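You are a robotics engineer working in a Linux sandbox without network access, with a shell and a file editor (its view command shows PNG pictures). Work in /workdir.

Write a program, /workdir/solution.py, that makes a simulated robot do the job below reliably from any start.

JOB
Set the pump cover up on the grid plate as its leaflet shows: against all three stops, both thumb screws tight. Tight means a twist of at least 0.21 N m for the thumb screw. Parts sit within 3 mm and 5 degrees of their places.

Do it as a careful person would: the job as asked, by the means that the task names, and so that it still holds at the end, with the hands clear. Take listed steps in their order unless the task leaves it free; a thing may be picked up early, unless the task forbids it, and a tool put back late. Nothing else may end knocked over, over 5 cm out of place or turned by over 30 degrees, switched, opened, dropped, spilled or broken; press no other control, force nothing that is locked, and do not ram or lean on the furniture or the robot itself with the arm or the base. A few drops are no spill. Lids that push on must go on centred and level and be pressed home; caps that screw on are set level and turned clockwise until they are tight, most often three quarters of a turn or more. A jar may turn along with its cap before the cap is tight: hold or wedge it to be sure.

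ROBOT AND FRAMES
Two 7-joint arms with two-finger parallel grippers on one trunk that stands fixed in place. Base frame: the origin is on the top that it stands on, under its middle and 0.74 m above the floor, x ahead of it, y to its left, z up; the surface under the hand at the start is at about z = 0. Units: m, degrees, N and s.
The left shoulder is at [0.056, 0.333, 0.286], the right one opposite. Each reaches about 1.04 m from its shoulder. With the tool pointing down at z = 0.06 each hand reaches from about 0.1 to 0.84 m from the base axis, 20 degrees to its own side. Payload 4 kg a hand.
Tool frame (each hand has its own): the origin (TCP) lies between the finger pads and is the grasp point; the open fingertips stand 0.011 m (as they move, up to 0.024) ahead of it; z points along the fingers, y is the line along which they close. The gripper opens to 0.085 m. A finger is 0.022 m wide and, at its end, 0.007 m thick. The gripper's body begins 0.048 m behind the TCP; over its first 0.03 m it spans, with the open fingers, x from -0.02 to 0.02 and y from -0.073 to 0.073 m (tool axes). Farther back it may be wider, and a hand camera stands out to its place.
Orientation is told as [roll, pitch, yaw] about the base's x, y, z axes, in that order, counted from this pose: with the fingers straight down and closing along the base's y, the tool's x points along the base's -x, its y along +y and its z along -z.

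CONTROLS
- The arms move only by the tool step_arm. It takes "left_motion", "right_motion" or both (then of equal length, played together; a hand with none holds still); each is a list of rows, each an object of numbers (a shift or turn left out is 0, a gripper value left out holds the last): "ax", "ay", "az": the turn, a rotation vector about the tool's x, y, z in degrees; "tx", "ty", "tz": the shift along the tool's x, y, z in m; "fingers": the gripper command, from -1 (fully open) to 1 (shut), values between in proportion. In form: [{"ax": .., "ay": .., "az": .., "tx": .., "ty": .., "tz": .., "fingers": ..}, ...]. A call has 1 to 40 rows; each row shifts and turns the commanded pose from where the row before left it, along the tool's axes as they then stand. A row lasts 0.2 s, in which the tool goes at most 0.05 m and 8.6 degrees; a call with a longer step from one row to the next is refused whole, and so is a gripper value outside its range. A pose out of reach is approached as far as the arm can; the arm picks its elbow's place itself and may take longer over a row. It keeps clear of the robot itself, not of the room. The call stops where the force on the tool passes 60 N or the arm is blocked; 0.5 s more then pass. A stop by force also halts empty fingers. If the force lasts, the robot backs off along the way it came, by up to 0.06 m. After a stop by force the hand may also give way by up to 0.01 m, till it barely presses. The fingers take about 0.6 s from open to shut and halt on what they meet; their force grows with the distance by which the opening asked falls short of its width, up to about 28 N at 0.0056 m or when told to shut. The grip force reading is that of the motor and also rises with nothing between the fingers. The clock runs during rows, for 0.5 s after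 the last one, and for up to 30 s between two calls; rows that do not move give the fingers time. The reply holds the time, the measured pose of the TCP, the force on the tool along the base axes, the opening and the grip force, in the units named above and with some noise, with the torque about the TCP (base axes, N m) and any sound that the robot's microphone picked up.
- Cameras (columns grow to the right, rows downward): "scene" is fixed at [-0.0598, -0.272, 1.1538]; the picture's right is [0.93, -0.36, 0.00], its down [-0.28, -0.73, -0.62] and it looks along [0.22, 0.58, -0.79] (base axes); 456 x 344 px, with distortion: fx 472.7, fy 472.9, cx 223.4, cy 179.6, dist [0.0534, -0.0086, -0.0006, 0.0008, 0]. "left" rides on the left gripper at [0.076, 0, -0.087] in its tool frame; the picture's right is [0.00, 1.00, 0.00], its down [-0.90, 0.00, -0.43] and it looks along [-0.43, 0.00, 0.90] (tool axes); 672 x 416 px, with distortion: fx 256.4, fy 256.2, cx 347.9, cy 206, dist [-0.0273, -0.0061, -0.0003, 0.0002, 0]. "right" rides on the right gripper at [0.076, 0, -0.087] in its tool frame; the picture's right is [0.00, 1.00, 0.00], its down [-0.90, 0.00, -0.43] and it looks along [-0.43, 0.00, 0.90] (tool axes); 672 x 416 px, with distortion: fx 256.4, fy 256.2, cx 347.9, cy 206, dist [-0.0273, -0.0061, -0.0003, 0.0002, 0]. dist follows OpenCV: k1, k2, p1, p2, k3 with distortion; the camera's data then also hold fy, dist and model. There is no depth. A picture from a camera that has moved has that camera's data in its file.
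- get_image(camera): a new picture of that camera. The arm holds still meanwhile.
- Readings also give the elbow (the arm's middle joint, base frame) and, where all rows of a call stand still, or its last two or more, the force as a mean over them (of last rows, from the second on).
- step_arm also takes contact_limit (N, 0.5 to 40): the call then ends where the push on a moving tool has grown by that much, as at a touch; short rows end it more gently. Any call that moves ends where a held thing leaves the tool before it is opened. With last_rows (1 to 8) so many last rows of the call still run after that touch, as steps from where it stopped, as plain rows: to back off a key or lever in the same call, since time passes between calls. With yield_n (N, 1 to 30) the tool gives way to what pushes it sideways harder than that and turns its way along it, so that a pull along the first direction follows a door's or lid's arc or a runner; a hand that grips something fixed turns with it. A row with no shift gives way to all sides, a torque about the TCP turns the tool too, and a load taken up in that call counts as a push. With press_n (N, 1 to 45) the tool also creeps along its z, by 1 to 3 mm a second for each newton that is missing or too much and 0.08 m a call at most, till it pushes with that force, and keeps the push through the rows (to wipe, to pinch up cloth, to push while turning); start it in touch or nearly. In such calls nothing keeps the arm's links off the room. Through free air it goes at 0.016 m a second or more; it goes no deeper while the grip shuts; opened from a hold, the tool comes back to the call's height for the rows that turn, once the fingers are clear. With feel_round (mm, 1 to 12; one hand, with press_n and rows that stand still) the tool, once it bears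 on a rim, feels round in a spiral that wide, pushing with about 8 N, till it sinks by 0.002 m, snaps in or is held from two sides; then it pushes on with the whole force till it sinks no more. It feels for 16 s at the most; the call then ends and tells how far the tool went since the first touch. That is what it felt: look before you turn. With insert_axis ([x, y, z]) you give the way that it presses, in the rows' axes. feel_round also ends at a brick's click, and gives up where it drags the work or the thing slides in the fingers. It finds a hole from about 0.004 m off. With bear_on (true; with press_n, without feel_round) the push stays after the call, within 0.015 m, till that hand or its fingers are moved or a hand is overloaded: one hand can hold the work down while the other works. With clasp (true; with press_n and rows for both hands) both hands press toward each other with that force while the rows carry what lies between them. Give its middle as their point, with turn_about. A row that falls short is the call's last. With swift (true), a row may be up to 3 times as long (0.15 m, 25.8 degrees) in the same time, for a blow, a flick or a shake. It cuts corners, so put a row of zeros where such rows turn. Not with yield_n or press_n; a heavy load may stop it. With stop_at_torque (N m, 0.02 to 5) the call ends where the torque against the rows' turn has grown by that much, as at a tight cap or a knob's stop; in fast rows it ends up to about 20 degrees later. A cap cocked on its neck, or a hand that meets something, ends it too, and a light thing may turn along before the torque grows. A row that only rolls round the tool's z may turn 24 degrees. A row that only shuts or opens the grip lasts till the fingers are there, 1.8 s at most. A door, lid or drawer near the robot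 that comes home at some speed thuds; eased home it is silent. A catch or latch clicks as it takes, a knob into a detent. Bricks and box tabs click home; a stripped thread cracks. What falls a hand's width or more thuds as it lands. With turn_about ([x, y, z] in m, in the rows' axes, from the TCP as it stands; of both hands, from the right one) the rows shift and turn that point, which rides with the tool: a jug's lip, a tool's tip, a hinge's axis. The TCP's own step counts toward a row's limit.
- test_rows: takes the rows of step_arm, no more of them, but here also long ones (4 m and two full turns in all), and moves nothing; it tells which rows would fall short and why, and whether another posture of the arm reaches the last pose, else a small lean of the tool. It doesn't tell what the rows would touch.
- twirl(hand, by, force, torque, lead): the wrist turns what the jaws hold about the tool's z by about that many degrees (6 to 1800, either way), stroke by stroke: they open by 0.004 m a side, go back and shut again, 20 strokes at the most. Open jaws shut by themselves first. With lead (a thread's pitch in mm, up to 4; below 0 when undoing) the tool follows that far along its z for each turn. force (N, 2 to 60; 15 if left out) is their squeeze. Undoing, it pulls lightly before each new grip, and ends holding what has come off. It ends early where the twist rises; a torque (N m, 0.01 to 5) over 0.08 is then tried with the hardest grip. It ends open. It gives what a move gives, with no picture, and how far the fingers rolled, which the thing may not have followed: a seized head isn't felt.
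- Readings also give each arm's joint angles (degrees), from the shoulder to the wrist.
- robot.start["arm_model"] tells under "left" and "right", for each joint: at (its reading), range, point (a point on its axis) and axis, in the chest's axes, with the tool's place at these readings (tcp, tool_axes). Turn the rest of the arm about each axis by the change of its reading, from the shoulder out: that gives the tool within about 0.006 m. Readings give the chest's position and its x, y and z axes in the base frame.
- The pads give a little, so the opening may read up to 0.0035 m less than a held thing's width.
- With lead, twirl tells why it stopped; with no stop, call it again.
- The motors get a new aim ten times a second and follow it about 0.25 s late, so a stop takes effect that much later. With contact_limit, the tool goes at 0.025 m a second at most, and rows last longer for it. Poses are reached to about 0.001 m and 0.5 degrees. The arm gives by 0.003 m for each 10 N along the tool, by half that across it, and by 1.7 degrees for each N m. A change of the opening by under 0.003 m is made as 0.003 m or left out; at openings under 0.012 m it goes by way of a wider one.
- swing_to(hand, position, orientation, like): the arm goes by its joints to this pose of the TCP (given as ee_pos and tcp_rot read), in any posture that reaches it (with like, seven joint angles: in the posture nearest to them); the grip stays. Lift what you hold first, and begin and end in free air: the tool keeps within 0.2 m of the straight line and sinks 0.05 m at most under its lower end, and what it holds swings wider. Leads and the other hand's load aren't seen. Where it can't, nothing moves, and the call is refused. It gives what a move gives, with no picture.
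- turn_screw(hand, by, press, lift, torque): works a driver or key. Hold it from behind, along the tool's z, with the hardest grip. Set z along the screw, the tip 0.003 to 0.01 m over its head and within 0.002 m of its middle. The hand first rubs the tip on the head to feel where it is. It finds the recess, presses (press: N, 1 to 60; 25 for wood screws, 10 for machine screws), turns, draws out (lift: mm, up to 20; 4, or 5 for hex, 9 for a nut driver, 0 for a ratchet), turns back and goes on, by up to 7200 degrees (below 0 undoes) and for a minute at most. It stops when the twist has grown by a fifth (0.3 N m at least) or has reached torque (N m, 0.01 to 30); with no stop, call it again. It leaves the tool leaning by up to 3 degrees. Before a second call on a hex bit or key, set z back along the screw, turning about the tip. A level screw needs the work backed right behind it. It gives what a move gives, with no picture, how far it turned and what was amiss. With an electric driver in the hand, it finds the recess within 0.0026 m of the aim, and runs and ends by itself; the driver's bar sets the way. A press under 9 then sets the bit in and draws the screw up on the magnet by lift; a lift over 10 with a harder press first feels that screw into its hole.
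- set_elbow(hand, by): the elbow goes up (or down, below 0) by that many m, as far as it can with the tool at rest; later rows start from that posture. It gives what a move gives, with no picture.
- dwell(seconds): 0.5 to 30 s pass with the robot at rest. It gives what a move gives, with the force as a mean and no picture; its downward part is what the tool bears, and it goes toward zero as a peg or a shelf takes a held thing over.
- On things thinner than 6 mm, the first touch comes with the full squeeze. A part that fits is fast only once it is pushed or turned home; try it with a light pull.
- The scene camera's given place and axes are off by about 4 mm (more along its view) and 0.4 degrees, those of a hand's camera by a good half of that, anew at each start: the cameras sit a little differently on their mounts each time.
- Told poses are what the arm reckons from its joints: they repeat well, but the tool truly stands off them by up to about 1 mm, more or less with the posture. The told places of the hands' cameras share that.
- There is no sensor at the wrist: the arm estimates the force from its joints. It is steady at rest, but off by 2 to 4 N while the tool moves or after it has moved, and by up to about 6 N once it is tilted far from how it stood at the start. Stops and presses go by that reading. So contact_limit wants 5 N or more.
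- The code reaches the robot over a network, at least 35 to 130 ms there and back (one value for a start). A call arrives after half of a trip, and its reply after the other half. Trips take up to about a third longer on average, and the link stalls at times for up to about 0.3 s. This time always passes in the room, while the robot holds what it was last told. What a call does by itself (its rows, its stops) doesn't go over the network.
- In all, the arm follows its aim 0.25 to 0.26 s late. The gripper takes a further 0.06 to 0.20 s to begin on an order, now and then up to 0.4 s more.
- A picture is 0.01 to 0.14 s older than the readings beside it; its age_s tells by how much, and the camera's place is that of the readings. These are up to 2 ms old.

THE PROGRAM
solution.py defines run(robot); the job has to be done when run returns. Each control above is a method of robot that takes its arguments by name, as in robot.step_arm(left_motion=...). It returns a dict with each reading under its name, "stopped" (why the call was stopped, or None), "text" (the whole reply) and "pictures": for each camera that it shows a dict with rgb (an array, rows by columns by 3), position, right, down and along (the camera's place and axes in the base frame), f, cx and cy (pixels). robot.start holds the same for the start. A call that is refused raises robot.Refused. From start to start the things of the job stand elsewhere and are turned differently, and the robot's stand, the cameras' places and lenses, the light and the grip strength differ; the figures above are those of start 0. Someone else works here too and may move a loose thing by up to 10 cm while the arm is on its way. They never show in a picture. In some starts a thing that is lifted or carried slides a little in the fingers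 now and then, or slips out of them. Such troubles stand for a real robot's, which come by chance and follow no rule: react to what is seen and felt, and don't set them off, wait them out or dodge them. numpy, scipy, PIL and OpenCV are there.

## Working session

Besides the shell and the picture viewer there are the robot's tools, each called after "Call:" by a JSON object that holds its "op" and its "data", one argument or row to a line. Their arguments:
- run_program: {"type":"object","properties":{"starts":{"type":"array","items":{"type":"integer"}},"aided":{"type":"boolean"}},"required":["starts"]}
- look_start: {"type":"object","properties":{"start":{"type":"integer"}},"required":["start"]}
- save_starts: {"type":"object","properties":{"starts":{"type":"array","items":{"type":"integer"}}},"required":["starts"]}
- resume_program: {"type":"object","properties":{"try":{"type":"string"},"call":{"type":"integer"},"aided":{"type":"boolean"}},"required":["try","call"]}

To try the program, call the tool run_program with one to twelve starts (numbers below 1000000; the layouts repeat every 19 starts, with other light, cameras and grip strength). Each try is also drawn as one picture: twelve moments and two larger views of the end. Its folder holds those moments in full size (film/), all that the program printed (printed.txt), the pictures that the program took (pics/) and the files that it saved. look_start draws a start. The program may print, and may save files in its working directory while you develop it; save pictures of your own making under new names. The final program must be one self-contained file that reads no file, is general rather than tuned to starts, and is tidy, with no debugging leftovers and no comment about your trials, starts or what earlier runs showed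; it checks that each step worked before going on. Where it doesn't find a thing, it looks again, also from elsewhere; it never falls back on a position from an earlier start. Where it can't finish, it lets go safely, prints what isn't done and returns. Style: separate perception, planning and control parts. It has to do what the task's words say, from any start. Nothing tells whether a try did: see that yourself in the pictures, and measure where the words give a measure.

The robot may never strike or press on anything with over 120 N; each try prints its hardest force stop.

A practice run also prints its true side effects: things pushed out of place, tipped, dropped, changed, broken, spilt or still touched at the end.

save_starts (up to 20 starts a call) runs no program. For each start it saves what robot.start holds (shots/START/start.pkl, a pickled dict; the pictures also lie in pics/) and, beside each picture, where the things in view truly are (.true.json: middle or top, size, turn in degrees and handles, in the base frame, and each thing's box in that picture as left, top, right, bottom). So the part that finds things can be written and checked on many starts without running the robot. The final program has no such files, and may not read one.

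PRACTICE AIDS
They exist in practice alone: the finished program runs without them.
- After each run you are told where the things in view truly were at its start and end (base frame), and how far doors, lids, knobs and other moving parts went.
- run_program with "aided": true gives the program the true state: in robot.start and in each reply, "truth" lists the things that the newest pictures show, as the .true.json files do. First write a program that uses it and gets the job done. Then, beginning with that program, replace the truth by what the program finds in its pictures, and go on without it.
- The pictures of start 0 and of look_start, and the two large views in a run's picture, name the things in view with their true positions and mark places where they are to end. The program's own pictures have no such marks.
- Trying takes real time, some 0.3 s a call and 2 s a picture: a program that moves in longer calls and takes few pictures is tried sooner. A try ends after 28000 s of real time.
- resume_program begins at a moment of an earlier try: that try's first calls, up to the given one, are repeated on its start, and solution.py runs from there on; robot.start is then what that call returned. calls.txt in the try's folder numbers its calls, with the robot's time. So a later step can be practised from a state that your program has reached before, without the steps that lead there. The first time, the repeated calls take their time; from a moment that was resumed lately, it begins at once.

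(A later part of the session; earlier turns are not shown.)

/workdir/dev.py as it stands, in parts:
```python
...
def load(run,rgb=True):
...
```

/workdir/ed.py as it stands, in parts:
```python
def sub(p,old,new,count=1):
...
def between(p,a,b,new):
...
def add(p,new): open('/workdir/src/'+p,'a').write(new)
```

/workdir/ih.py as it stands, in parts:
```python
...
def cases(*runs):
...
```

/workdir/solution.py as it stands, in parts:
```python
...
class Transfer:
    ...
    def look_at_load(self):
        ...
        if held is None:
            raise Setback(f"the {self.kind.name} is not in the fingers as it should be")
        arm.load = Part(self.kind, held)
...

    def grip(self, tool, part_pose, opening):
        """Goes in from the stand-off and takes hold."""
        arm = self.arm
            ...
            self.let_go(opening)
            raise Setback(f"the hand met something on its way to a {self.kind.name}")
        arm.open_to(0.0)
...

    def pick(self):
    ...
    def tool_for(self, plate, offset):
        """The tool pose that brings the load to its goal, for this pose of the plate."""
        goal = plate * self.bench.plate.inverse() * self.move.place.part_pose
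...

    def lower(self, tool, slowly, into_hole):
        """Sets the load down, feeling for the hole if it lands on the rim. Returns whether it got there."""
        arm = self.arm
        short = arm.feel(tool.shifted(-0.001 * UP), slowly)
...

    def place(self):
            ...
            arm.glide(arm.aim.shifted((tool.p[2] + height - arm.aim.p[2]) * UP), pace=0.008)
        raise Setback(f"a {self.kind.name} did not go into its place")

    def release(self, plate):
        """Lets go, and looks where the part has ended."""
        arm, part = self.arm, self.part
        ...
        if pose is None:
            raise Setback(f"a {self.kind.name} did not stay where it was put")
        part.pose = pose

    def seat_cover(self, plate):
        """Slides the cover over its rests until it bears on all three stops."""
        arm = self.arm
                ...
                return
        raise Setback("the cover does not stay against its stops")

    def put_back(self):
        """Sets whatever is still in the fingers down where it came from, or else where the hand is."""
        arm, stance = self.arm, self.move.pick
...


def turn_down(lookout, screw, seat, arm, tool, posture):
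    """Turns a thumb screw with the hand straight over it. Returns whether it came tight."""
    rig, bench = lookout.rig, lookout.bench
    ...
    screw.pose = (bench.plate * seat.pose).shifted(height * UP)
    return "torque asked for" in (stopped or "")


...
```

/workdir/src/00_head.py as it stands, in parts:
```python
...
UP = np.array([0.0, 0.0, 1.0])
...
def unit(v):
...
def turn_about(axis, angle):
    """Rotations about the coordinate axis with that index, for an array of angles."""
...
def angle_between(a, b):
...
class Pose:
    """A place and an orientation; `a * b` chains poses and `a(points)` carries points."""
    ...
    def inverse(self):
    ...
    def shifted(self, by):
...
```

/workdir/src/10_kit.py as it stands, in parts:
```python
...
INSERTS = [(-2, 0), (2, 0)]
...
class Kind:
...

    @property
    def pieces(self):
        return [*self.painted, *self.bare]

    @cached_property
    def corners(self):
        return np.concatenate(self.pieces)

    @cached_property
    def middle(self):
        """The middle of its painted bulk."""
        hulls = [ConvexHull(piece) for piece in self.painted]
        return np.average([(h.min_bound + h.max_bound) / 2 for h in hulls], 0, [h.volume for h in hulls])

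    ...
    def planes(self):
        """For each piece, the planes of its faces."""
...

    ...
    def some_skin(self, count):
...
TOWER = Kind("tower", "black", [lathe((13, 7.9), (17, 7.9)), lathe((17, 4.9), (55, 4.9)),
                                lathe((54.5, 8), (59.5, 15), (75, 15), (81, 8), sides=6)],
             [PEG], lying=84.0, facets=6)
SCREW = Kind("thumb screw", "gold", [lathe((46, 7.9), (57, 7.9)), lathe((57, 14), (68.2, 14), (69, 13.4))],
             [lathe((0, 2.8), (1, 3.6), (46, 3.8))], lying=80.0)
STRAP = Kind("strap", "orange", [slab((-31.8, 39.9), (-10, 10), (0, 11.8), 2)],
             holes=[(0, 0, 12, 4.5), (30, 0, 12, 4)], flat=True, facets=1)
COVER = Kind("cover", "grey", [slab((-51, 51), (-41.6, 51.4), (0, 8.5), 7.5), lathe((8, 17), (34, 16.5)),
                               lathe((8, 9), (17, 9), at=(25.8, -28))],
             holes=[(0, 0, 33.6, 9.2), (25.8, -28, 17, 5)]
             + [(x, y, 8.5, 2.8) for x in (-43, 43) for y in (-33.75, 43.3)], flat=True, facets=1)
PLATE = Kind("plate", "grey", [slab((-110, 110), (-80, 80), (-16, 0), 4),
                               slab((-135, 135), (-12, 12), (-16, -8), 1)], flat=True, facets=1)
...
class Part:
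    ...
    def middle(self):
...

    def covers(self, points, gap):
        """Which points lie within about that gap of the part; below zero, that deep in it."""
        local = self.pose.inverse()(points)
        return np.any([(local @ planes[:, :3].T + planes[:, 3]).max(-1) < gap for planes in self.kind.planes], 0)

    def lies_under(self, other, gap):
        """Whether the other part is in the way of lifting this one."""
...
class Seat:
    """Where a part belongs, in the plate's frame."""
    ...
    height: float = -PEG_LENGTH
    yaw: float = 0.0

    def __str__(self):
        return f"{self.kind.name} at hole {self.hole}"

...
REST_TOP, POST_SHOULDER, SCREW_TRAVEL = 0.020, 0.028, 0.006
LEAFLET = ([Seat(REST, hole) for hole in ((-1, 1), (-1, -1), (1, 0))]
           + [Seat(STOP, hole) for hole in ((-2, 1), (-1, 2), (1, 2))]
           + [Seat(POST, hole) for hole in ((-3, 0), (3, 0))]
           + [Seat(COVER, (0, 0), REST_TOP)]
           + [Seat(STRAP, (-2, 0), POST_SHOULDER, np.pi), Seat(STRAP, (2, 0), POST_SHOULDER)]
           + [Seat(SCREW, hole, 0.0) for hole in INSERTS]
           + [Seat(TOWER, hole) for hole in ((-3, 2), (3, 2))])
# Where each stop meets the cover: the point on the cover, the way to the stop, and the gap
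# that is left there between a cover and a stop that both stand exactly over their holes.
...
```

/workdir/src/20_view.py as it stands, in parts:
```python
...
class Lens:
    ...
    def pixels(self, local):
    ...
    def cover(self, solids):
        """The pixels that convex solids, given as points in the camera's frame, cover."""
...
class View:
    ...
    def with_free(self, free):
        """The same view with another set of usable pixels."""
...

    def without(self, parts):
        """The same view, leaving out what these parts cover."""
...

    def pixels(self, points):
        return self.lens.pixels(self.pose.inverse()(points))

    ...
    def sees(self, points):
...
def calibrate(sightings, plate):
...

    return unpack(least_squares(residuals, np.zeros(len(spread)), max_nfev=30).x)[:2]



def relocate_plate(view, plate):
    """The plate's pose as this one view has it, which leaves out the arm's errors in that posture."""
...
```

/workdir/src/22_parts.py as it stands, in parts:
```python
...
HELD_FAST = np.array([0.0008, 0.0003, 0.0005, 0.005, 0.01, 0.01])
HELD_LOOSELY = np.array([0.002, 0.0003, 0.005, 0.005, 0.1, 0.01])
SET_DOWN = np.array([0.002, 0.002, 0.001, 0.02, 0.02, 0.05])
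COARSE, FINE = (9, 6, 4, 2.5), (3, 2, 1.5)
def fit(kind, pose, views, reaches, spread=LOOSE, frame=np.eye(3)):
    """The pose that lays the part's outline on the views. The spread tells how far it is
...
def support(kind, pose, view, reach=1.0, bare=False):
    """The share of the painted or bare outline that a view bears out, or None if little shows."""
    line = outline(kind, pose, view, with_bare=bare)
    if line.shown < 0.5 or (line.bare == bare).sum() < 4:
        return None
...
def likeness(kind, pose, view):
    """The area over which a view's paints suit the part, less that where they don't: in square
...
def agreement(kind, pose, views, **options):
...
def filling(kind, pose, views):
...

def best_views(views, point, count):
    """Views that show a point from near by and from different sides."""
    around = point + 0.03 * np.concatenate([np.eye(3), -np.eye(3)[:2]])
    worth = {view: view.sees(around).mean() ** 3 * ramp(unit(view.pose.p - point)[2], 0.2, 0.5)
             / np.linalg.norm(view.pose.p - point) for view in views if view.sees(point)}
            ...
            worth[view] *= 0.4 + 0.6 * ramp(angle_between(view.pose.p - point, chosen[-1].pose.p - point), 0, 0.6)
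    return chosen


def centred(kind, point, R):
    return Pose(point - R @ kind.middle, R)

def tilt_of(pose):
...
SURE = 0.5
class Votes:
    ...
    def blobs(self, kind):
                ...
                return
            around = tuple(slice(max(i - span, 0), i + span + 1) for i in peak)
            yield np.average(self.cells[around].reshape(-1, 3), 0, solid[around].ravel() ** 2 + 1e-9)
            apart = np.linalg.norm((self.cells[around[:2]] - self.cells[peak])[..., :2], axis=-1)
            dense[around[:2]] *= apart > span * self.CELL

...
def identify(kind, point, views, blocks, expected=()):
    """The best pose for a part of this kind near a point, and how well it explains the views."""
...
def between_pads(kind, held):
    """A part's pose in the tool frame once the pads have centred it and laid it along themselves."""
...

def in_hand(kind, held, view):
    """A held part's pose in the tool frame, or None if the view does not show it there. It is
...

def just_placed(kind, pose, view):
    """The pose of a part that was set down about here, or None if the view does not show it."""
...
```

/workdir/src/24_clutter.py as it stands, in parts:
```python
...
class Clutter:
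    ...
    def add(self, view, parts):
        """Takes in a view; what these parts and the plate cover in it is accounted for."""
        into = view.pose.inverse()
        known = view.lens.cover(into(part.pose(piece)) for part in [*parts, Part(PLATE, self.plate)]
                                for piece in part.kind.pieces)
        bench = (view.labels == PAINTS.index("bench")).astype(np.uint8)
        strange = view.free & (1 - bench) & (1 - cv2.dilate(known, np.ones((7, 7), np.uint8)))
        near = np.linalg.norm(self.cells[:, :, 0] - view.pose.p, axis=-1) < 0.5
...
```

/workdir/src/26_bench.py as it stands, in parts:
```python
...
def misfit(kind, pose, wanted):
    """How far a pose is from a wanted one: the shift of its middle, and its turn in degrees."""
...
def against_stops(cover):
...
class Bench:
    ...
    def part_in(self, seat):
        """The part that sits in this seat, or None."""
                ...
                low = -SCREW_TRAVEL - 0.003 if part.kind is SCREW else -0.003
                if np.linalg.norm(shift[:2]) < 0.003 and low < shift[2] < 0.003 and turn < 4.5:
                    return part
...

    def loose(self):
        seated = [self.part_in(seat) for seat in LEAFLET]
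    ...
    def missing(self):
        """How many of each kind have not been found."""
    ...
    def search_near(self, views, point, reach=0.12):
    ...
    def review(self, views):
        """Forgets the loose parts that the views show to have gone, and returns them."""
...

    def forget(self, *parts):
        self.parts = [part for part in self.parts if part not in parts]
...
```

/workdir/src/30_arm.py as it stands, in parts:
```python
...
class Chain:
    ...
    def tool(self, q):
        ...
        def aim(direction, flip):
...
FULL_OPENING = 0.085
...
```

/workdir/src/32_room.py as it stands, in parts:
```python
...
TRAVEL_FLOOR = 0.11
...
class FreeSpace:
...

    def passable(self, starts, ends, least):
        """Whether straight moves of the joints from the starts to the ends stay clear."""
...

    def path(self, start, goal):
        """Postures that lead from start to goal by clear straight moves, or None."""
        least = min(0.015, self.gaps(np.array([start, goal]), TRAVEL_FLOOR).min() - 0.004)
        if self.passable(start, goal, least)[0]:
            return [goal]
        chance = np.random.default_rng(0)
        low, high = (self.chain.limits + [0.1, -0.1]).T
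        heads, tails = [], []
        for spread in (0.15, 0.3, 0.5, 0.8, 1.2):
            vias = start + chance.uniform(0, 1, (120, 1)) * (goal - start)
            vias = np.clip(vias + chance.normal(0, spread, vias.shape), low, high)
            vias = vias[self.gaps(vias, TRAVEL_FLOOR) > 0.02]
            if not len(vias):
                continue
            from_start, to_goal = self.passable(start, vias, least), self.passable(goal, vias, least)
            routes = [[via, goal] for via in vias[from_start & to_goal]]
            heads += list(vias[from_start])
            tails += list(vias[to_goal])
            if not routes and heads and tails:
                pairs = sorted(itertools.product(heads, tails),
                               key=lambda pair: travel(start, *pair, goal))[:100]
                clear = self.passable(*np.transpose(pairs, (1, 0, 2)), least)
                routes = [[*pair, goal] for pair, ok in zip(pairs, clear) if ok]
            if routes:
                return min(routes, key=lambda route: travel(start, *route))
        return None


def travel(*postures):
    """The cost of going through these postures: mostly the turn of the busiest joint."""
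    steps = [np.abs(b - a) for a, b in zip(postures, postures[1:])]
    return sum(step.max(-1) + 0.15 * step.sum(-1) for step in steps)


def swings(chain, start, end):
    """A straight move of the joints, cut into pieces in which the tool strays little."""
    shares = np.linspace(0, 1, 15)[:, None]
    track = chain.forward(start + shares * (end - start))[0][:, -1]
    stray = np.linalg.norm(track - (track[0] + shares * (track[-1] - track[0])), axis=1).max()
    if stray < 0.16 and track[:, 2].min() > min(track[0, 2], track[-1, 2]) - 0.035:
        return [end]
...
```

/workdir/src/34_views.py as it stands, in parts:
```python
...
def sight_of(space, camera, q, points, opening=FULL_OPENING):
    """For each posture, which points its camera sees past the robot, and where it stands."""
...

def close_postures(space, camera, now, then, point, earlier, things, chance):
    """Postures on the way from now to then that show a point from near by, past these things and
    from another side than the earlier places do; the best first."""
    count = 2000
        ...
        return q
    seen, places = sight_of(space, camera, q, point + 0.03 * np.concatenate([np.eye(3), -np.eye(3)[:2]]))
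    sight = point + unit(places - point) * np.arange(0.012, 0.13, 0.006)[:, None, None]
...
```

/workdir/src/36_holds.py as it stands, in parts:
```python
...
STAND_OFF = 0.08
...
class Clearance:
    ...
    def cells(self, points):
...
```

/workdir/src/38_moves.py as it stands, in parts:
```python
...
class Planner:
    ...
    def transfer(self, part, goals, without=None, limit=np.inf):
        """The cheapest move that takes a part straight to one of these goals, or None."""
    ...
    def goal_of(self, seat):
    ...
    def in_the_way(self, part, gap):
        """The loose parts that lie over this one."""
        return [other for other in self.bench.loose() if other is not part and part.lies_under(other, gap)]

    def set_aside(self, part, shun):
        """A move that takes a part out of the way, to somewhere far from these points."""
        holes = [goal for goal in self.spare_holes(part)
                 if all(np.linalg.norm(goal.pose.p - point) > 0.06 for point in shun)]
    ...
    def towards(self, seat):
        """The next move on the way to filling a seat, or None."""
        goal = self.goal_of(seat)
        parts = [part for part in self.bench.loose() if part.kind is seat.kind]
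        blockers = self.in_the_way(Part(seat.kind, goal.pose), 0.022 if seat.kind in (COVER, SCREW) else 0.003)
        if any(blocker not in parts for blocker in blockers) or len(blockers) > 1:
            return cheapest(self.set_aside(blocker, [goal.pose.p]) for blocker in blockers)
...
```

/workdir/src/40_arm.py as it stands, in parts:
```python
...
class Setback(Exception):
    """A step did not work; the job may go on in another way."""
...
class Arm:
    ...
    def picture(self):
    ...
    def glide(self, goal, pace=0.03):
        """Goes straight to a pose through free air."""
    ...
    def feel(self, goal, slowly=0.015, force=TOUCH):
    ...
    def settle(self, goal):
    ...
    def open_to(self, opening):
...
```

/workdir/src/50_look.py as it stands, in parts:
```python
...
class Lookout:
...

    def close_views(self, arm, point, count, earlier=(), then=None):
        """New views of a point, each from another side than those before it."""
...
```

View /workdir/v/a.png

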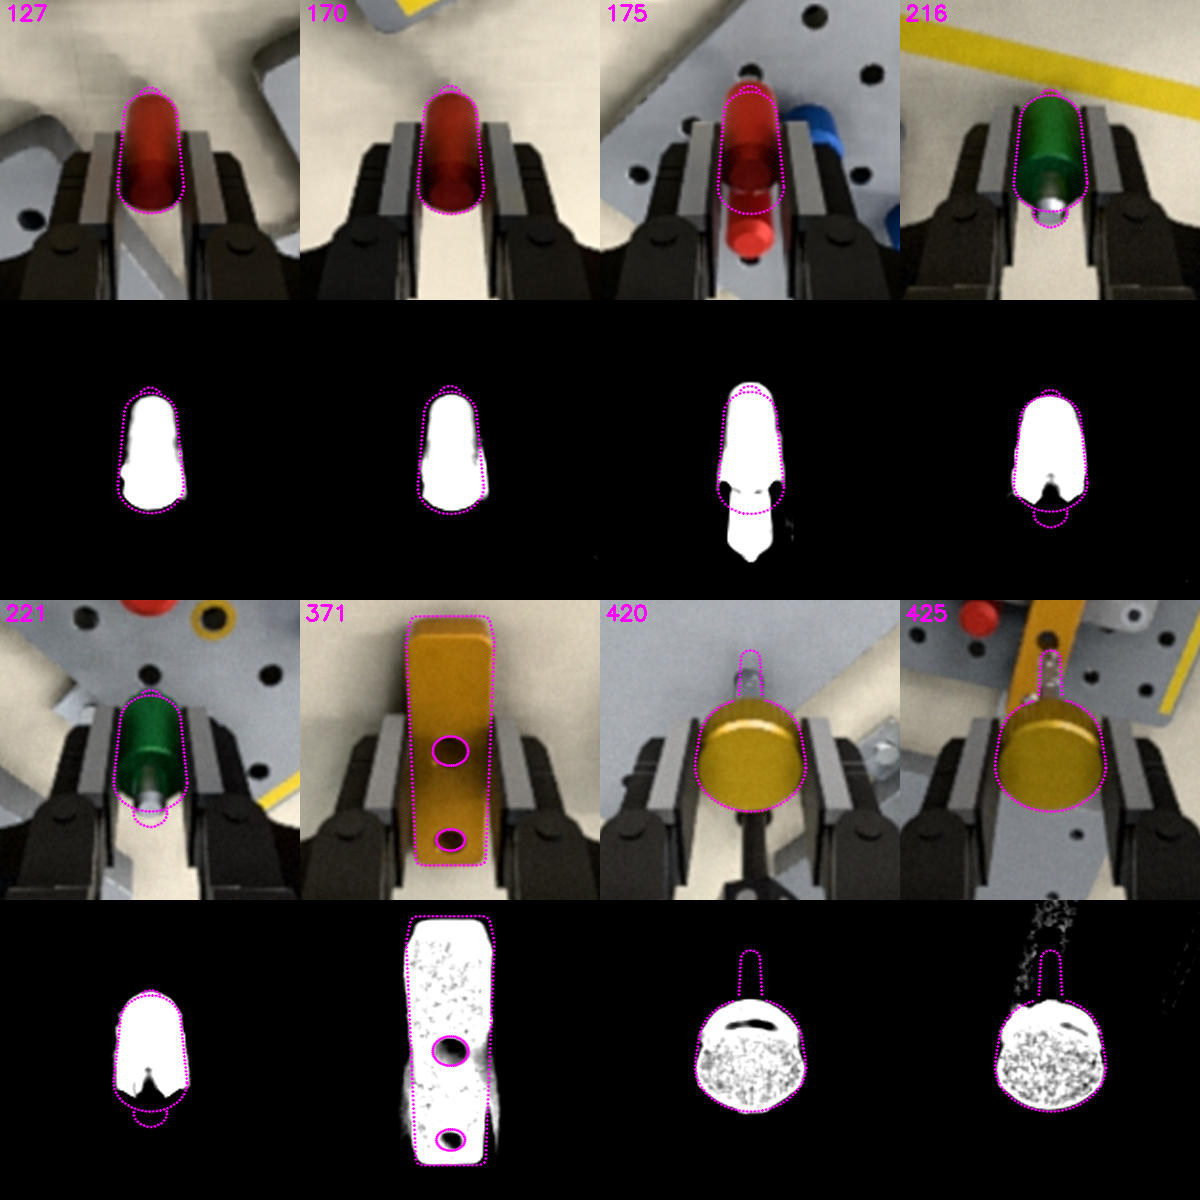

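```bash
cd /workdir && cat > t8.py <<'E'
from ih import *
C=cases('011_start3','011_start1')
prev=None
for k,h,v,r in C:
    v=v.with_free(np.ones_like(v.free))
    down=v.tool.R.T@-UP
    S=np.arange(-4,13,1)*1e-3
    w=[]
    for s in S:
        p=v.tool*h.shifted(s*down)
        w.append((support(k,p,v) or 0,likeness(k,p,v)[1]))
    w=np.array(w); t=w[:,0]+.5*w[:,1]
    fr=v.tool.R@np.column_stack([np.cross([0,1,0],down),[0,1,0],down])
    out=[]
    for s0 in (0,.004,.008):
        p=fit(k,v.tool*h.shifted(s0*down),[v],(4,3,2,1.5),[.0002,.0003,.004,.003,.003,.003],fr)
        d=(p(k.middle)-(v.tool*h)(k.middle))@fr*1e3
        out.append(f"{d[0]:.1f},{d[2]:.1f}:{(support(k,p,v) or 0)+.5*likeness(k,p,v)[1]:.2f}")
    print(v.n,k.name[-5:],f'best {S[t.argmax()]*1e3:.0f}',' '.join(f'{x*100:.0f}' for x in t[::2]),'|',*out)
E
python t8.py
```

```text
54 rest best 0 76 95 112 75 62 53 47 38 32 | -0.1,-0.4:1.18 -0.1,-0.4:1.18 -0.0,1.3:0.86
59 rest best 1 81 108 142 101 82 73 65 57 52 | -0.0,0.0:1.42 -0.0,0.0:1.42 -0.0,0.1:1.43
78 rest best 0 83 108 136 97 75 67 59 53 44 | -0.1,-0.2:1.37 -0.1,-0.2:1.37 -0.1,-0.1:1.37
83 rest best 0 84 105 147 129 93 84 76 68 59 | 0.0,0.4:1.46 -0.0,0.5:1.46 -0.0,0.6:1.47
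105 rest best 1 65 78 111 132 84 73 64 56 46 | -0.0,1.0:1.41 -0.1,1.0:1.40 -0.0,5.6:0.75
110 rest best 0 70 94 142 98 82 70 65 55 47 | -0.0,0.2:1.45 -0.1,0.2:1.43 -0.0,4.4:0.80
127 stop best 0 68 85 111 87 73 67 60 55 48 | -0.0,0.1:1.18 -0.0,0.1:1.19 -0.1,0.2:1.16
132 stop best 1 84 99 138 128 121 101 91 87 84 | 0.0,0.1:1.41 0.0,0.1:1.40 -0.0,0.2:1.42
149 stop best 0 82 108 129 105 94 89 84 78 74 | 0.0,-0.7:1.31 0.0,-0.6:1.31 -0.0,-0.6:1.31
152 stop best 1 85 107 135 119 95 89 85 83 76 | -0.0,-0.0:1.38 -0.0,-0.0:1.38 -0.0,0.1:1.38
170 stop best 0 67 87 116 91 71 67 64 60 57 | -0.0,-0.0:1.25 -0.0,0.0:1.23 -0.1,0.1:1.24
175 stop best 9 85 90 93 99 108 127 132 124 99 | 0.0,6.5:1.30 0.0,7.3:1.30 -0.0,7.4:1.30
191 stop best 0 74 88 125 89 81 77 72 68 65 | -0.0,-0.2:1.37 -0.0,-0.2:1.36 -0.0,5.3:0.92
196 stop best 0 103 116 134 107 99 96 91 84 79 | 0.0,-0.0:1.35 -0.0,0.0:1.33 -0.0,5.7:0.96
216  post best 1 86 98 127 125 89 73 65 59 46 | -0.0,0.5:1.33 -0.0,0.5:1.34 -0.0,0.9:1.34
221  post best 3 68 79 90 119 123 90 76 66 59 | 0.0,2.7:1.30 0.0,2.8:1.31 -0.0,2.8:1.30
230  post best 1 83 104 117 114 79 74 62 53 44 | -0.0,0.5:1.24 -0.0,0.5:1.25 -0.0,4.1:0.81
239  post best 1 85 111 124 104 83 71 63 56 49 | -0.0,0.2:1.25 -0.0,0.3:1.25 -0.0,3.6:0.88
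273  post best 0 83 112 128 105 82 70 62 50 40 | 0.0,-0.4:1.29 -0.0,-0.3:1.30 -0.0,1.9:1.07
278  post best 0 88 101 127 110 79 73 64 52 40 | 0.0,-0.0:1.28 0.0,0.1:1.28 0.0,8.1:0.66
296  post best 0 89 101 130 118 84 72 62 55 46 | 0.0,0.6:1.30 -0.0,0.6:1.30 -0.0,0.8:1.29
301  post best 0 86 105 124 108 75 62 59 52 38 | 0.0,0.2:1.22 -0.0,0.2:1.18 -0.0,5.4:0.69
324 cover best 1 42 56 108 81 44 35 29 25 22 | 0.0,0.4:1.09 0.0,0.4:1.09 0.0,0.4:1.09
329 cover best 0 40 66 101 64 44 37 32 29 27 | 0.0,0.0:1.01 -0.0,0.1:1.01 -0.0,0.1:1.01
348 strap best -1 75 108 124 86 70 61 54 46 39 | -0.0,-0.8:1.29 -0.0,-0.7:1.28 -0.0,-0.5:1.29
353 strap best 1 80 105 140 133 94 78 66 56 47 | -0.0,1.0:1.42 -0.0,1.1:1.41 -0.1,1.2:1.41
371 strap best 0 71 93 121 90 76 65 57 51 47 | -0.0,-0.2:1.20 -0.0,-0.2:1.20 -0.1,0.3:1.22
393 strap best -1 97 131 132 94 79 63 54 45 37 | 0.0,-0.8:1.38 -0.0,-0.8:1.38 -0.0,-0.7:1.38
403 strap best 0 82 99 122 107 86 76 67 63 54 | 0.0,-0.2:1.22 -0.0,-0.1:1.23 -0.0,0.4:1.23
420 screw best 0 43 70 123 81 53 45 41 40 36 | -0.0,0.1:1.20 -0.0,0.1:1.21 -0.0,4.5:0.51
425 screw best 1 34 62 108 76 53 47 44 38 37 | -0.0,0.1:1.10 -0.0,0.1:1.10 -0.0,6.2:0.46
461 screw best -4 126 111 93 85 83 67 65 60 58 | -0.1,-3.1:1.29 -0.1,-1.9:1.17 -0.1,-1.4:1.10
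60 rest best 1 76 99 137 116 79 65 59 53 45 | -0.0,0.5:1.41 -0.0,0.5:1.39 -0.1,0.6:1.40
65 rest best 0 71 103 142 123 80 73 62 56 49 | -0.0,0.2:1.40 -0.0,0.2:1.39 -0.0,0.3:1.40
85 rest best 0 77 97 142 90 77 68 60 51 41 | -0.0,-0.2:1.42 -0.0,-0.1:1.42 -0.0,3.3:0.80
90 rest best 0 76 89 137 91 79 74 65 55 46 | 0.0,-0.1:1.35 -0.0,-0.1:1.35 -0.0,0.1:1.34
```

```bash
cd /workdir && cat ed.py && cat build.sh && cat t3.py | head -70
```

```text
def sub(p,old,new,count=1):
    p='/workdir/src/'+p; s=open(p).read(); assert old in s,(p,old); open(p,'w').write(s.replace(old,new,count))
def between(p,a,b,new):
    p='/workdir/src/'+p; s=open(p).read(); i=s.index(a); j=s.index(b,i) if b else len(s); open(p,'w').write(s[:i]+new+s[j:])
def add(p,new): open('/workdir/src/'+p,'a').write(new)
#!/bin/bash
cd /workdir
cat src/*.py "$@" > solution.py
# offline planning test on survey data
from tv import *
import time,sys,pickle,os
def bench_of(run,n=10):
    rig,V,st,P=ready('runs/'+run); pl=list(P.values())[0]
    b=Bench(pl); b.take_stock(V[:n]); return rig,b
def spaces_of(rig,b):
    park={}
    for a in rig.arms:
        o=rig.other(a); park[a]=parking_postures(FreeSpace(a.chain,b.plate,o.chain,o.posture),a.posture)[0]
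    return {a:FreeSpace(a.chain,b.plate,rig.other(a).chain,park[rig.other(a)]) for a in rig.arms}
def lean(st): return np.degrees(angle_between(st.tool.axis,-UP))*np.sign(st.tool.R[2,0]+1e-9)
def describe(m,b):
    u=b.plate.inverse()(m.part.middle)
    return f"{m.arm.side[0]} {m.part.kind.name} ({u[0]:.3f},{u[1]:.3f}) T{tilt_of(m.part.pose):.0f} -> {m.goal.seat.hole if m.goal.seat else 'bench'} w{m.width*1e3:.0f} lean {lean(m.pick):.0f}/{lean(m.place):.0f} gap {(m.pick.opening-m.width)*500:.1f}/{(m.place.opening-m.width)*500:.1f} cost {m.cost:.1f}"
def simulate(rig,b,quiet=False):
    S=spaces_of(rig,b)
    for seat in LEAFLET:
        for k in range(4):
            if b.part_in(seat): break
            t=time.time(); m=Planner(b,S,[]).towards(seat)
            if m is None:
                print('  NO MOVE',seat,f'{time.time()-t:.1f}s',[(b.plate.inverse()(p.middle).round(3),round(tilt_of(p.pose))) for p in b.loose() if p.kind is seat.kind])
                for p in b.loose():
                    if p.kind is seat.kind: p.pose=b.plate*seat.pose; break
                break
            if not quiet or m.cost>6.5 or m.goal.seat is not seat: print('  ',describe(m,b),f'{time.time()-t:.1f}s')
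            m.part.pose=m.place.part_pose; m.arm.posture=m.place.posture
if __name__=='__main__':
    for run in sys.argv[1:]:
        t=time.time();rig,b=bench_of(run);print(run,len(b.parts),time.time()-t); simulate(rig,b)
```

```bash
cd /workdir && cp -r src src_011 && python - <<'E'
from ed import *
# ---- kit
sub('10_kit.py','''    def covers(self, points, gap):
        """Which points lie within about that gap of the part; below zero, that deep in it."""
        local = self.pose.inverse()(points)
        return np.any([(local @ planes[:, :3].T + planes[:, 3]).max(-1) < gap for planes in self.kind.planes], 0)
''','''    @property
    def pieces(self):
        return [self.pose(piece) for piece in self.kind.pieces]

    def gaps(self, points):
        """About how far points lie from each piece; below zero, how deep in it."""
        local = self.pose.inverse()(points)
        return np.array([(local @ planes[:, :3].T + planes[:, 3]).max(-1) for planes in self.kind.planes])

    def covers(self, points, gap):
        """Which points lie within about that gap of the part."""
        return self.gaps(points).min(0) < gap
''')
sub('10_kit.py','''    yaw: float = 0.0

    def __str__''','''    yaw: float = 0.0
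    play: float = 0.003

    def __str__''')
sub('10_kit.py','''[Seat(STRAP, (-2, 0), POST_SHOULDER, np.pi), Seat(STRAP, (2, 0), POST_SHOULDER)]''','''[Seat(STRAP, hole, POST_SHOULDER, yaw, 0.002) for hole, yaw in zip(INSERTS, (np.pi, 0.0))]''')
sub('10_kit.py','''# Where each stop meets''','''COVER_SEAT, = (seat for seat in LEAFLET if seat.kind is COVER)
SCREW_SEATS = [seat for seat in LEAFLET if seat.kind is SCREW]
# Where each stop meets''')
# ---- view
between('20_view.py','    def without(self, parts):','    def pixels(self, points):\n        return self.lens','''    def moved(self, by):
        """The same picture, taken to come from a place that this pose carries the camera to."""
        view = self.with_free(self.free)
        view.tool = by * self.tool
        return view

    def covered(self, pieces):
        """The pixels that convex pieces cover, with a rim round them."""
        into = self.pose.inverse()
        return cv2.dilate(self.lens.cover(into(piece) for piece in pieces), np.ones((5, 5), np.uint8))

    def facing(self, part, things):
        """The same view, leaving out those of the things that stand in front of a part."""
        points = part.pose(part.kind.some_skin(120))
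        points = points[part.gaps(points)[:len(part.kind.painted)].min(0) < 1e-4]
        lines = points + unit(self.pose.p - points) * np.arange(0.004, 0.13, 0.004)[:, None, None]
        near = [thing for thing in things if thing is not part and np.linalg.norm(thing.middle - part.middle) < 0.2]
        screens = [piece for thing in near for piece, gaps in zip(thing.pieces, thing.gaps(lines)) if gaps.min() < -0.001]
        return self.with_free(self.free & (1 - self.covered(screens)))

''')
sub('24_clutter.py','''        into = view.pose.inverse()
        known = view.lens.cover(into(part.pose(piece)) for part in [*parts, Part(PLATE, self.plate)]
                                for piece in part.kind.pieces)
''','''        known = view.covered(piece for part in [*parts, Part(PLATE, self.plate)] for piece in part.pieces)
''')
sub('24_clutter.py','(1 - cv2.dilate(known, np.ones((7, 7), np.uint8)))','(1 - cv2.dilate(known, np.ones((3, 3), np.uint8)))')
sub('20_view.py','''max_nfev=30).x)[:2]


''','''max_nfev=30).x)[:2]

''')
add('20_view.py','\n')
# ---- parts
sub('22_parts.py','HELD_LOOSELY = np.array([0.002, 0.0003, 0.005, 0.005, 0.1, 0.01])','''SLIDING = np.array([0.0002, 0.0003, 0.003, 0.003, 0.003, 0.003])
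SWINGING = np.array([0.002, 0.0003, 0.003, 0.005, 0.05, 0.01])''')
sub('22_parts.py','if line.shown < 0.5 or','if line.shown < 0.4 or')
between('22_parts.py','def in_hand(','def just_placed','''def in_hand(kind, held, view, downs):
    """A held part's pose in the tool frame, or None if the view does not show it there. One view
    can't tell depth, so the part is only taken to have slid in one of the ways that were down while
    it was carried. A flat part, whose outline tells more, may also have swung between the pads."""
    def fitted(shift, swing, spread, frame=np.eye(3)):
        start = view.tool * Pose(shift, turn_about(1, swing)) * held
        pose = fit(kind, start, [view], COARSE[2:] + FINE, spread, view.tool.R @ frame)
        moved = np.linalg.norm(pose(kind.middle) - (view.tool * held)(kind.middle))
        return (support(kind, pose, view) or 0.0) + 0.5 * likeness(kind, pose, view)[1] - 10 * moved - 0.1 * bool(swing), pose

    view = view if kind is TOWER else view.with_free(np.ones_like(view.free))
    across = np.array([0.0, 1.0, 0.0])
    fits = [] if len(downs) else [fitted(np.zeros(3), 0.0, HELD_FAST)]
    for down in (unit(down * [1, 0, 1]) for down in downs):
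        frame = np.column_stack([np.cross(across, down), across, down])
        fits += [fitted(by * down, 0.0, SLIDING, frame) for by in np.arange(0, 0.015, 0.0035)]
        if kind.flat and max(worth for worth, _ in fits) < 1.0:
            fits += [fitted(by * down, swing, SWINGING, frame)
                     for by in (0, 0.005) for swing in np.radians([-30, -18, -6, 6, 18, 30])]
    worth, pose = max(fits, key=lambda pair: pair[0])
    return view.tool.inverse() * pose if worth > 0.3 else None


''')
between('22_parts.py','def just_placed',None,'''def still_there(kind, pose, views):
    """The pose of a part that is thought to be about here, or None if the views don't bear that out."""
    spins = np.radians([0, -20, 20] if kind is TOWER else [0])
    fits = [fit(kind, Pose(pose.p, pose.R @ turn_about(2, spin)), views, COARSE[1:] + FINE + FINE[1:], SET_DOWN)
            for spin in spins]
    pose = max(fits, key=lambda fitted: agreement(kind, fitted, views))
    return pose if filling(kind, pose, views) + agreement(kind, pose, views) > 0.8 else None
''')
# ---- bench
sub('26_bench.py','if np.linalg.norm(shift[:2]) < 0.003 and','if np.linalg.norm(shift[:2]) < seat.play and')
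sub('26_bench.py','''    def loose(self):''','''    def first_gap(self):
        """The first seat in the leaflet's order that is not filled, or None."""
        return next((seat for seat in LEAFLET if not self.part_in(seat)), None)

    def cover_on_rests(self):
        """The cover if it lies on its rests, near enough to its place to be slid there; else None."""
        for part in self.parts:
            if part.kind is COVER:
                shift, turn = misfit(COVER, part.pose, self.plate * COVER_SEAT.pose)
                if np.linalg.norm(shift) < 0.012 and abs(shift[2]) < 0.002 and turn < 12 and tilt_of(part.pose) < 3:
                    return part
        return None

    def movable(self):
        """All parts but those in the seats before the first gap."""
        done = list(itertools.takewhile(bool, map(self.part_in, LEAFLET)))
        return [part for part in self.parts if part not in done]

    def loose(self):''')
sub('26_bench.py','''    def forget(self, *parts):''','''    def remeasure(self, part, views):
        """Brings a seated part's pose up to date if enough of it shows, and forgets it if it has gone."""
        views = [view.facing(part, self.parts) for view in views]
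        views = [view for view in views if support(part.kind, part.pose, view) is not None]
        if len(views) > 1:
            pose = still_there(part.kind, part.pose, views)
            if pose is None:
                pose, sureness = identify(part.kind, part.middle, views, self.blocks)
                pose = pose if sureness > SURE else None
            if pose:
                part.pose = pose
            elif filling(part.kind, part.pose, views) < 0:
                self.forget(part)

    def forget(self, *parts):''')
# ---- paths
between('32_room.py','    def passable(','def travel(','''    def path(self, start, goal):
        """Postures that lead from start to goal by clear straight moves of the joints, or None.
        Routes branch out from both ends until two of them meet."""
        ends = np.array([start, goal])
        tightest = self.gaps(ends, TRAVEL_FLOOR) - 0.004

        def clear(q):
            least = (tightest + 0.03 * np.abs(q[:, None] - ends).max(-1)).min(1)
            return self.gaps(q, TRAVEL_FLOOR) > np.minimum(least, 0.015)

        if headway(clear, ends[:1], ends[1:])[0] == 1:
            return [goal]
        chance = np.random.default_rng(0)
        low, high = (self.chain.limits + [0.1, -0.1]).T
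        trees = [[start]], [[goal]]
        for spread in (0.15, 0.3, 0.5, 0.8) + (1.2, 0.6, 2.0) * 6:
            vias = start + chance.uniform(0, 1, (120, 1)) * (goal - start)
            vias = np.clip(vias + chance.normal(0, spread, vias.shape), low, high)
            vias = vias[self.gaps(vias, TRAVEL_FLOOR) > 0.02]
            if len(vias):
                heads, tails = (branch_out(clear, tree, vias) for tree in trees)
                routes = [head + tail[-2::-1] for head, tail in zip(heads, tails) if head and tail]
                routes = sorted(routes, key=lambda route: travel(*route))[:4]
                if routes:
                    return min((cut_short(clear, route) for route in routes), key=lambda route: travel(start, *route))
        return None


def headway(clear, starts, ends):
    """Which share of each straight move from a start to its end is clear."""
    starts, ends = np.broadcast_arrays(starts, ends)
    count = 2 + int(np.abs(ends - starts).max() / 0.06)
    passed = np.zeros(len(starts), int)
    for first in range(0, count, 8):
        alive = np.flatnonzero(passed == first)
        if len(alive):
            shares = np.arange(first + 1, min(first + 8, count) + 1)[:, None] / count
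            q = starts[alive, None] + shares * (ends - starts)[alive, None]
            passed[alive] += np.logical_and.accumulate(clear(q.reshape(-1, 7)).reshape(len(alive), -1), 1).sum(1)
    return passed / count


def branch_out(clear, tree, vias):
    """Adds routes that lead towards the vias, and returns for each via the route to it, or None."""
    tips = np.array([route[-1] for route in tree])
    nearest = travel(vias[:, None], tips).argmin(1)
    arrivals = []
    for i, via, share in zip(nearest, vias, headway(clear, tips[nearest], vias)):
        if share > 0.05:
            tree.append(tree[i] + [via if share == 1 else tips[i] + 0.7 * share * (via - tips[i])])
        arrivals.append(tree[-1] if share == 1 else None)
    return arrivals


def cut_short(clear, route):
    """The corners after the start that a route can't do without."""
    corners, at = [], 0
    while at < len(route) - 1:
        shares = headway(clear, route[at][None], np.array(route[at + 1:]))
        at += 1 + np.flatnonzero(shares == 1).max(initial=0)
        corners.append(route[at])
    return corners


''')
sub('34_views.py','''    return chosen



def plate_postures''','''    return chosen


def plate_postures''')
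sub('34_views.py','def close_postures(space, camera, now, then, point, earlier, things, chance):\n    """Postures on the way from now to then that show a point from near by, past these things and\n    from another side than the earlier places do; the best first."""',
'def close_postures(space, camera, now, then, point, span, earlier, things, chance):\n    """Postures on the way from now to then that show a point and this span round it from near by,\n    past these things and from another side than the earlier places do; the best first."""')
sub('34_views.py','''    seen, places = sight_of(space, camera, q, point + 0.03 * np.concatenate([np.eye(3), -np.eye(3)[:2]]))''','''    seen, places = sight_of(space, camera, q, around(point, span))''')
sub('22_parts.py','''def best_views(views, point, count):
    """Views that show a point from near by and from different sides."""
    around = point + 0.03 * np.concatenate([np.eye(3), -np.eye(3)[:2]])
    worth = {view: view.sees(around).mean() ** 3''','''def around(point, span=0.03):
    return point + [(span, 0, 0), (-span, 0, 0), (0, span, 0), (0, -span, 0), (0, 0, 0.03)]


def best_views(views, point, count):
    """Views that show a point from near by and from different sides."""
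    worth = {view: view.sees(around(point)).mean() ** 3''')
sub('22_parts.py','''            around = tuple(slice(max(i - span, 0), i + span + 1) for i in peak)
            yield np.average(self.cells[around].reshape(-1, 3), 0, solid[around].ravel() ** 2 + 1e-9)
            apart = np.linalg.norm((self.cells[around[:2]] - self.cells[peak])[..., :2], axis=-1)
            dense[around[:2]] *= apart > span * self.CELL''','''            box = tuple(slice(max(i - span, 0), i + span + 1) for i in peak)
            yield np.average(self.cells[box].reshape(-1, 3), 0, solid[box].ravel() ** 2 + 1e-9)
            apart = np.linalg.norm((self.cells[box[:2]] - self.cells[peak])[..., :2], axis=-1)
            dense[box[:2]] *= apart > span * self.CELL''')
# ---- moves
sub('38_moves.py','''        """The loose parts that lie over this one."""
        return [other for other in self.bench.loose() if other is not part and part.lies_under(other, gap)]''','''        """The movable parts that lie over this one."""
        return [other for other in self.bench.movable() if other is not part and part.lies_under(other, gap)]''')
sub('38_moves.py','''        """A move that takes a part out of the way, to somewhere far from these points."""
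''','''        """A move that takes a part, or first what lies on it, to somewhere far from these points."""
        for _ in range(3):
            part = max([part, *self.in_the_way(part, -0.0015)], key=lambda other: other.middle[2])
''')
sub('38_moves.py','''        goal = self.goal_of(seat)
        parts = [part for part''','''        goal = self.goal_of(seat)
        if seat is COVER_SEAT and self.bench.cover_on_rests():
            return self.transfer(self.bench.cover_on_rests(), [goal])
        parts = [part for part''')
# ---- look
between('50_look.py','    def close_views(',None,'''    def close_views(self, arm, point, count, earlier=(), then=None, span=0.03):
        """New views of a point, each from another side than those before it."""
        views, things = [], self.bench.parts + self.bench.holders
        for _ in range(count):
            places = [*earlier, *(view.pose.p for view in views)]
            with suppress(Setback):
                self.rig.travel_to(arm, close_postures(self.rig.space(arm), arm.camera, arm.posture,
                                                       arm.posture if then is None else then,
                                                       point, span, places, things, self.chance))
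                views.append(arm.picture())
        return views

    def confirm(self, part, views):
        """Brings a part's pose up to date from close views, and forgets whatever they show to have gone.
        Returns whether all is as it was thought to be."""
        bench = self.bench
        pose, sureness = identify(part.kind, part.middle, [view.facing(part, bench.parts) for view in views],
                                  bench.blocks, [part.pose])
        others = [other for other in bench.parts if other is not part and other.kind is part.kind]
        if sureness > SURE and not any(other.covers(pose(part.kind.middle), 0.002) for other in others):
            part.pose = pose
        else:
            bench.forget(part)
        return not bench.review(views) and part in bench.parts

    def search(self, arm, point):
        """Looks round a point for what has changed; if a part is still missing, looks everywhere."""
        views = self.close_views(arm, point * [1, 1, 0] + 0.02 * UP, 3, span=0.08)
        self.bench.review(views)
        self.bench.search_near(views, point)
        if self.bench.missing():
            self.survey()

    def against_plate(self, arm, view):
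        """A view of the plate, freed of the arm's errors by the holes that show in it."""
        return view.moved(self.bench.plate * relocate_plate(view, self.plates[arm]).inverse())

    def inspect(self, arm):
        """Measures the parts in their seats anew, and looks for those that have left them."""
        bench = self.bench
        self.rig.call_on(arm)
        arm.open_to(FULL_OPENING)
        views = [self.against_plate(arm, view) for view in self.close_views(arm, bench.plate(0.03 * UP), 4, span=0.09)]
        if len(views) < 2:
            raise Setback("the plate could not be looked over")
        for seat in reversed(LEAFLET):
            part = bench.part_in(seat)
            if part:
                bench.remeasure(part, views)
        bench.review(views)
        bench.search_near(views, bench.plate.p, 0.16)

    def set_down_pose(self, arm, part):
        """Where a picture shows the part that the arm has just set down, or None."""
        view = self.against_plate(arm, arm.picture())
        return still_there(part.kind, part.pose, [view.facing(part, self.bench.parts)])
''')
E
cat > src/52_hand.py <<'E'


# ======================================================================================
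# Control: handling the parts
# ======================================================================================

HOVER = {STRAP: 0.024, SCREW: 0.054, COVER: 0.032}
PEG_HOVER = 0.026
COVER_CLEAR, COVER_HOME = np.array([0.002, -0.002, 0.0]), np.array([-0.0012, 0.0009, 0.0])
SCREW_PITCH, SCREW_TORQUE = 1.25, 0.33
SCREW_GRIP_HEIGHT = 0.077


class Transfer:
    """Carries out one move, from the grip on its part to the look at where that has ended."""

    def __init__(self, lookout, move):
        self.lookout, self.rig, self.bench = lookout, lookout.rig, lookout.bench
        self.move, self.arm, self.part, self.kind = move, move.arm, move.part, move.part.kind
        self.hover = HOVER.get(self.kind, PEG_HOVER)

    def carry_out(self):
        arm, stance = self.arm, self.move.pick
        arm.open_to(stance.opening)
        self.rig.come_down_to(arm, stance.stand_off, stance.posture)
        if self.move.goal.seat and self.part is self.bench.cover_on_rests():
            self.seat_cover(relocate_plate(arm.picture(), self.lookout.plates[arm]))
        else:
            self.grip(stance.part_pose, stance.opening)
            out = stance.part_pose.axis if tilt_of(stance.part_pose) < 15 else UP
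            arm.glide(arm.aim.shifted(0.03 * out), pace=0.008)
            self.place()

    def holding(self):
        return -0.0065 < self.arm.opening - self.move.width < 0.003

    def let_go(self, opening):
        arm = self.arm
        arm.open_to(opening)
        arm.load = None
        arm.glide(arm.aim.shifted(-STAND_OFF * arm.aim.axis), pace=0.015)

    def look_at_load(self, downs=()):
        arm, view = self.arm, self.arm.picture()
        held = in_hand(self.kind, arm.load.pose, view, downs) if self.holding() else None
        if held is None:
            raise Setback(f"the {self.kind.name} is not in the fingers as it should be")
        arm.load = Part(self.kind, held)
        return view

    def grip(self, part_pose, opening):
        """Goes in from the stand-off and takes hold."""
        arm, stance = self.arm, self.move.pick
        try:
            if arm.feel(part_pose * stance.part_pose.inverse() * stance.tool) > 0.003:
                raise Setback(f"the hand met something on its way to a {self.kind.name}")
            arm.open_to(0.0)
            arm.load = Part(self.kind, between_pads(self.kind, arm.pose.inverse() * part_pose))
            self.look_at_load()
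        except Setback:
            self.let_go(opening)
            raise

    def tool_for(self, plate, offset):
        """The tool pose that brings the load to its goal, for this pose of the plate."""
        goal = plate * self.bench.plate.inverse() * self.move.place.part_pose
        return goal.shifted(plate.R @ offset) * self.arm.load.pose.inverse()

    def lower(self, tool, into_hole):
        """Sets the load down, feeling for the hole if it lands on the rim. Returns whether it got
        there, allowing for a slide between the pads."""
        arm = self.arm
        short = arm.feel(tool.shifted(-0.001 * UP), self.hover)
        for _ in range(2 * into_hole):
            if short > 0.0035:
                arm.press(-UP, 10.0, feel_round=4)
                short = arm.feel(arm.aim.shifted((tool.p[2] - 0.001 - arm.aim.p[2]) * UP))
        return short < 0.007

    def place(self):
        arm, stance, seat = self.arm, self.move.place, self.move.goal.seat
        offset = COVER_CLEAR * (seat is COVER_SEAT)
        plate = self.lookout.plates[arm]
        downs = [-tool.R[2] for tool in (self.move.pick.tool, stance.tool)]
        downs = downs[:1 + (angle_between(*downs) > 0.3)]
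        for _ in range(3):
            self.rig.come_down_to(arm, self.tool_for(plate, offset).shifted((self.hover + 0.008) * UP), stance.posture)
            plate = relocate_plate(self.look_at_load(downs), self.lookout.plates[arm])
            tool = self.tool_for(plate, offset)
            if angle_between(tool.axis, stance.tool.axis) > np.radians(20):
                break
            arm.glide(tool.shifted((self.hover - 0.004) * UP))
            if self.lower(tool, into_hole=seat not in (None, COVER_SEAT)):
                return self.seat_cover(plate) if seat is COVER_SEAT else self.release(plate)
            arm.glide(arm.aim.shifted((tool.p[2] + self.hover - arm.aim.p[2]) * UP), pace=0.008)
        raise Setback(f"a {self.kind.name} did not go into its place")

    def release(self, plate):
        """Lets go, and looks where the part has ended."""
        arm, part = self.arm, self.part
        pose = self.bench.plate * plate.inverse() * arm.pose * arm.load.pose
        part.pose = pose.shifted((self.move.place.part_pose.p[2] - pose.p[2]) * UP)
        self.let_go(self.move.place.opening)
        pose = self.lookout.set_down_pose(arm, part)
        if pose is None:
            raise Setback(f"a {self.kind.name} did not stay where it was put")
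        part.pose = pose

    def seat_cover(self, plate):
        """Slides the cover over its rests until it bears on all three stops."""
        arm = self.arm
        for _ in range(4):
            if arm.load is None:
                self.grip(plate * self.bench.plate.inverse() * self.part.pose, self.move.place.opening)
            arm.settle(self.tool_for(plate, COVER_HOME))
            self.release(plate)
            if against_stops(self.bench.plate.inverse() * self.part.pose):
                return
        raise Setback("the cover does not stay against its stops")

    def put_back(self):
        """Sets whatever is still in the fingers down where it came from, or else where the hand is."""
        arm, stance = self.arm, self.move.pick
        with suppress(Setback):
            if arm.opening > 0.004:
                self.rig.come_down_to(arm, stance.tool.shifted((self.hover + 0.015) * UP), stance.posture)
        with suppress(Setback):
            if arm.opening > 0.004:
                arm.feel(arm.aim.shifted((stance.tool.p[2] - 0.003 - arm.aim.p[2]) * UP), self.hover)
        self.let_go(stance.opening)


def turn_screw(lookout, arm, tool, posture, degrees):
    """Turns a thumb screw with the hand straight over it. Returns whether it came tight."""
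    rig = lookout.rig
    rig.call_on(arm)
    arm.open_to(0.04)
    rig.come_down_to(arm, tool.shifted(0.05 * UP), posture)
    tool = relocate_plate(arm.picture(), lookout.plates[arm]) * lookout.bench.plate.inverse() * tool
    stopped = None
    if arm.feel(tool) < 0.003:
        stopped = arm.twirl(by=degrees, force=15, torque=SCREW_TORQUE * (1 if degrees > 0 else 2),
                            lead=float(np.copysign(SCREW_PITCH, degrees)))
    arm.open_to(0.04)
    arm.glide(arm.aim.shifted(0.07 * UP), pace=0.015)
    return "torque asked for" in (stopped or "")
E
grep -n -A4 twirl runs/010_start3/trace.txt | cut -c1-900
```

```text
170:  #386 twirl r t734    {'by': 720, 'force': 15, 'torque': 0.3, 'lead': 1.25} -> [312.7, 129.9, 90.3] [0.1, -0.5, -150.5] F[0.0, -0.0, -1.0] o41.2
171-     TEXT  | ip_force: 0.1 right_joint angles: [66.5, 42.3, 9.2, 86.9, -8.1, 51.9, -25.1] right_elbow: [0.178, -0.0721, 0.597] chest position: [-0.0002, -0.0, 0.2856] chest axes: [[1.0, 0.0, 0.0], [0.0, 1.0, 0.0], [0.0, 0.0, 1.0]] fingers rolled: 720.0 strokes: 5
172-time: 734.1
173-left_ee_pos: [0.3601, 0.3291, 0.6204]
174-left_tcp_rot: [23.1, -33.3, -37.3]
--
196:  #388 twirl r t793    {'by': 720, 'force': 15, 'torque': 0.3, 'lead': 1.25} -> [312.5, 130.1, 87.8] [0.5, -0.8, -150.1] F[1.0, -1.0, -1.0] o41.2
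197-     TEXT  | p_force: 0.0 right_joint angles: [60.3, 42.8, -1.3, 86.2, 1.2, 52.0, -32.1] right_elbow: [0.2059, -0.0851, 0.595] chest position: [-0.0002, -0.0, 0.2856] chest axes: [[1.0, 0.0, 0.0], [0.0, 1.0, 0.0], [0.0, 0.0, 1.0]] fingers rolled: 720.0 strokes: 6
198-time: 793.2
199-left_ee_pos: [0.3601, 0.3291, 0.6205]
200-left_tcp_rot: [23.1, -33.3, -37.3]
--
222:  #390 twirl r t806    {'by': 720, 'force': 15, 'torque': 0.3, 'lead': 1.25} -> [312.1, 130.2, 87.7] [0.4, 0.0, 177.2] F[0.0, -1.0, 0.0] o41.2 STOP the twist at the wrist rose to the torque asked for
223-     TEXT  | .1, 51.2, -59.2] right_elbow: [0.182, -0.0729, 0.596] chest position: [-0.0002, -0.0, 0.2856] chest axes: [[1.0, 0.0, 0.0], [0.0, 1.0, 0.0], [0.0, 0.0, 1.0]] fingers rolled: 18.0 strokes: 2 stopped: the twist at the wrist rose to the torque asked for
224-time: 806.2
225-left_ee_pos: [0.3601, 0.3291, 0.6205]
226-left_tcp_rot: [23.1, -33.3, -37.3]
```

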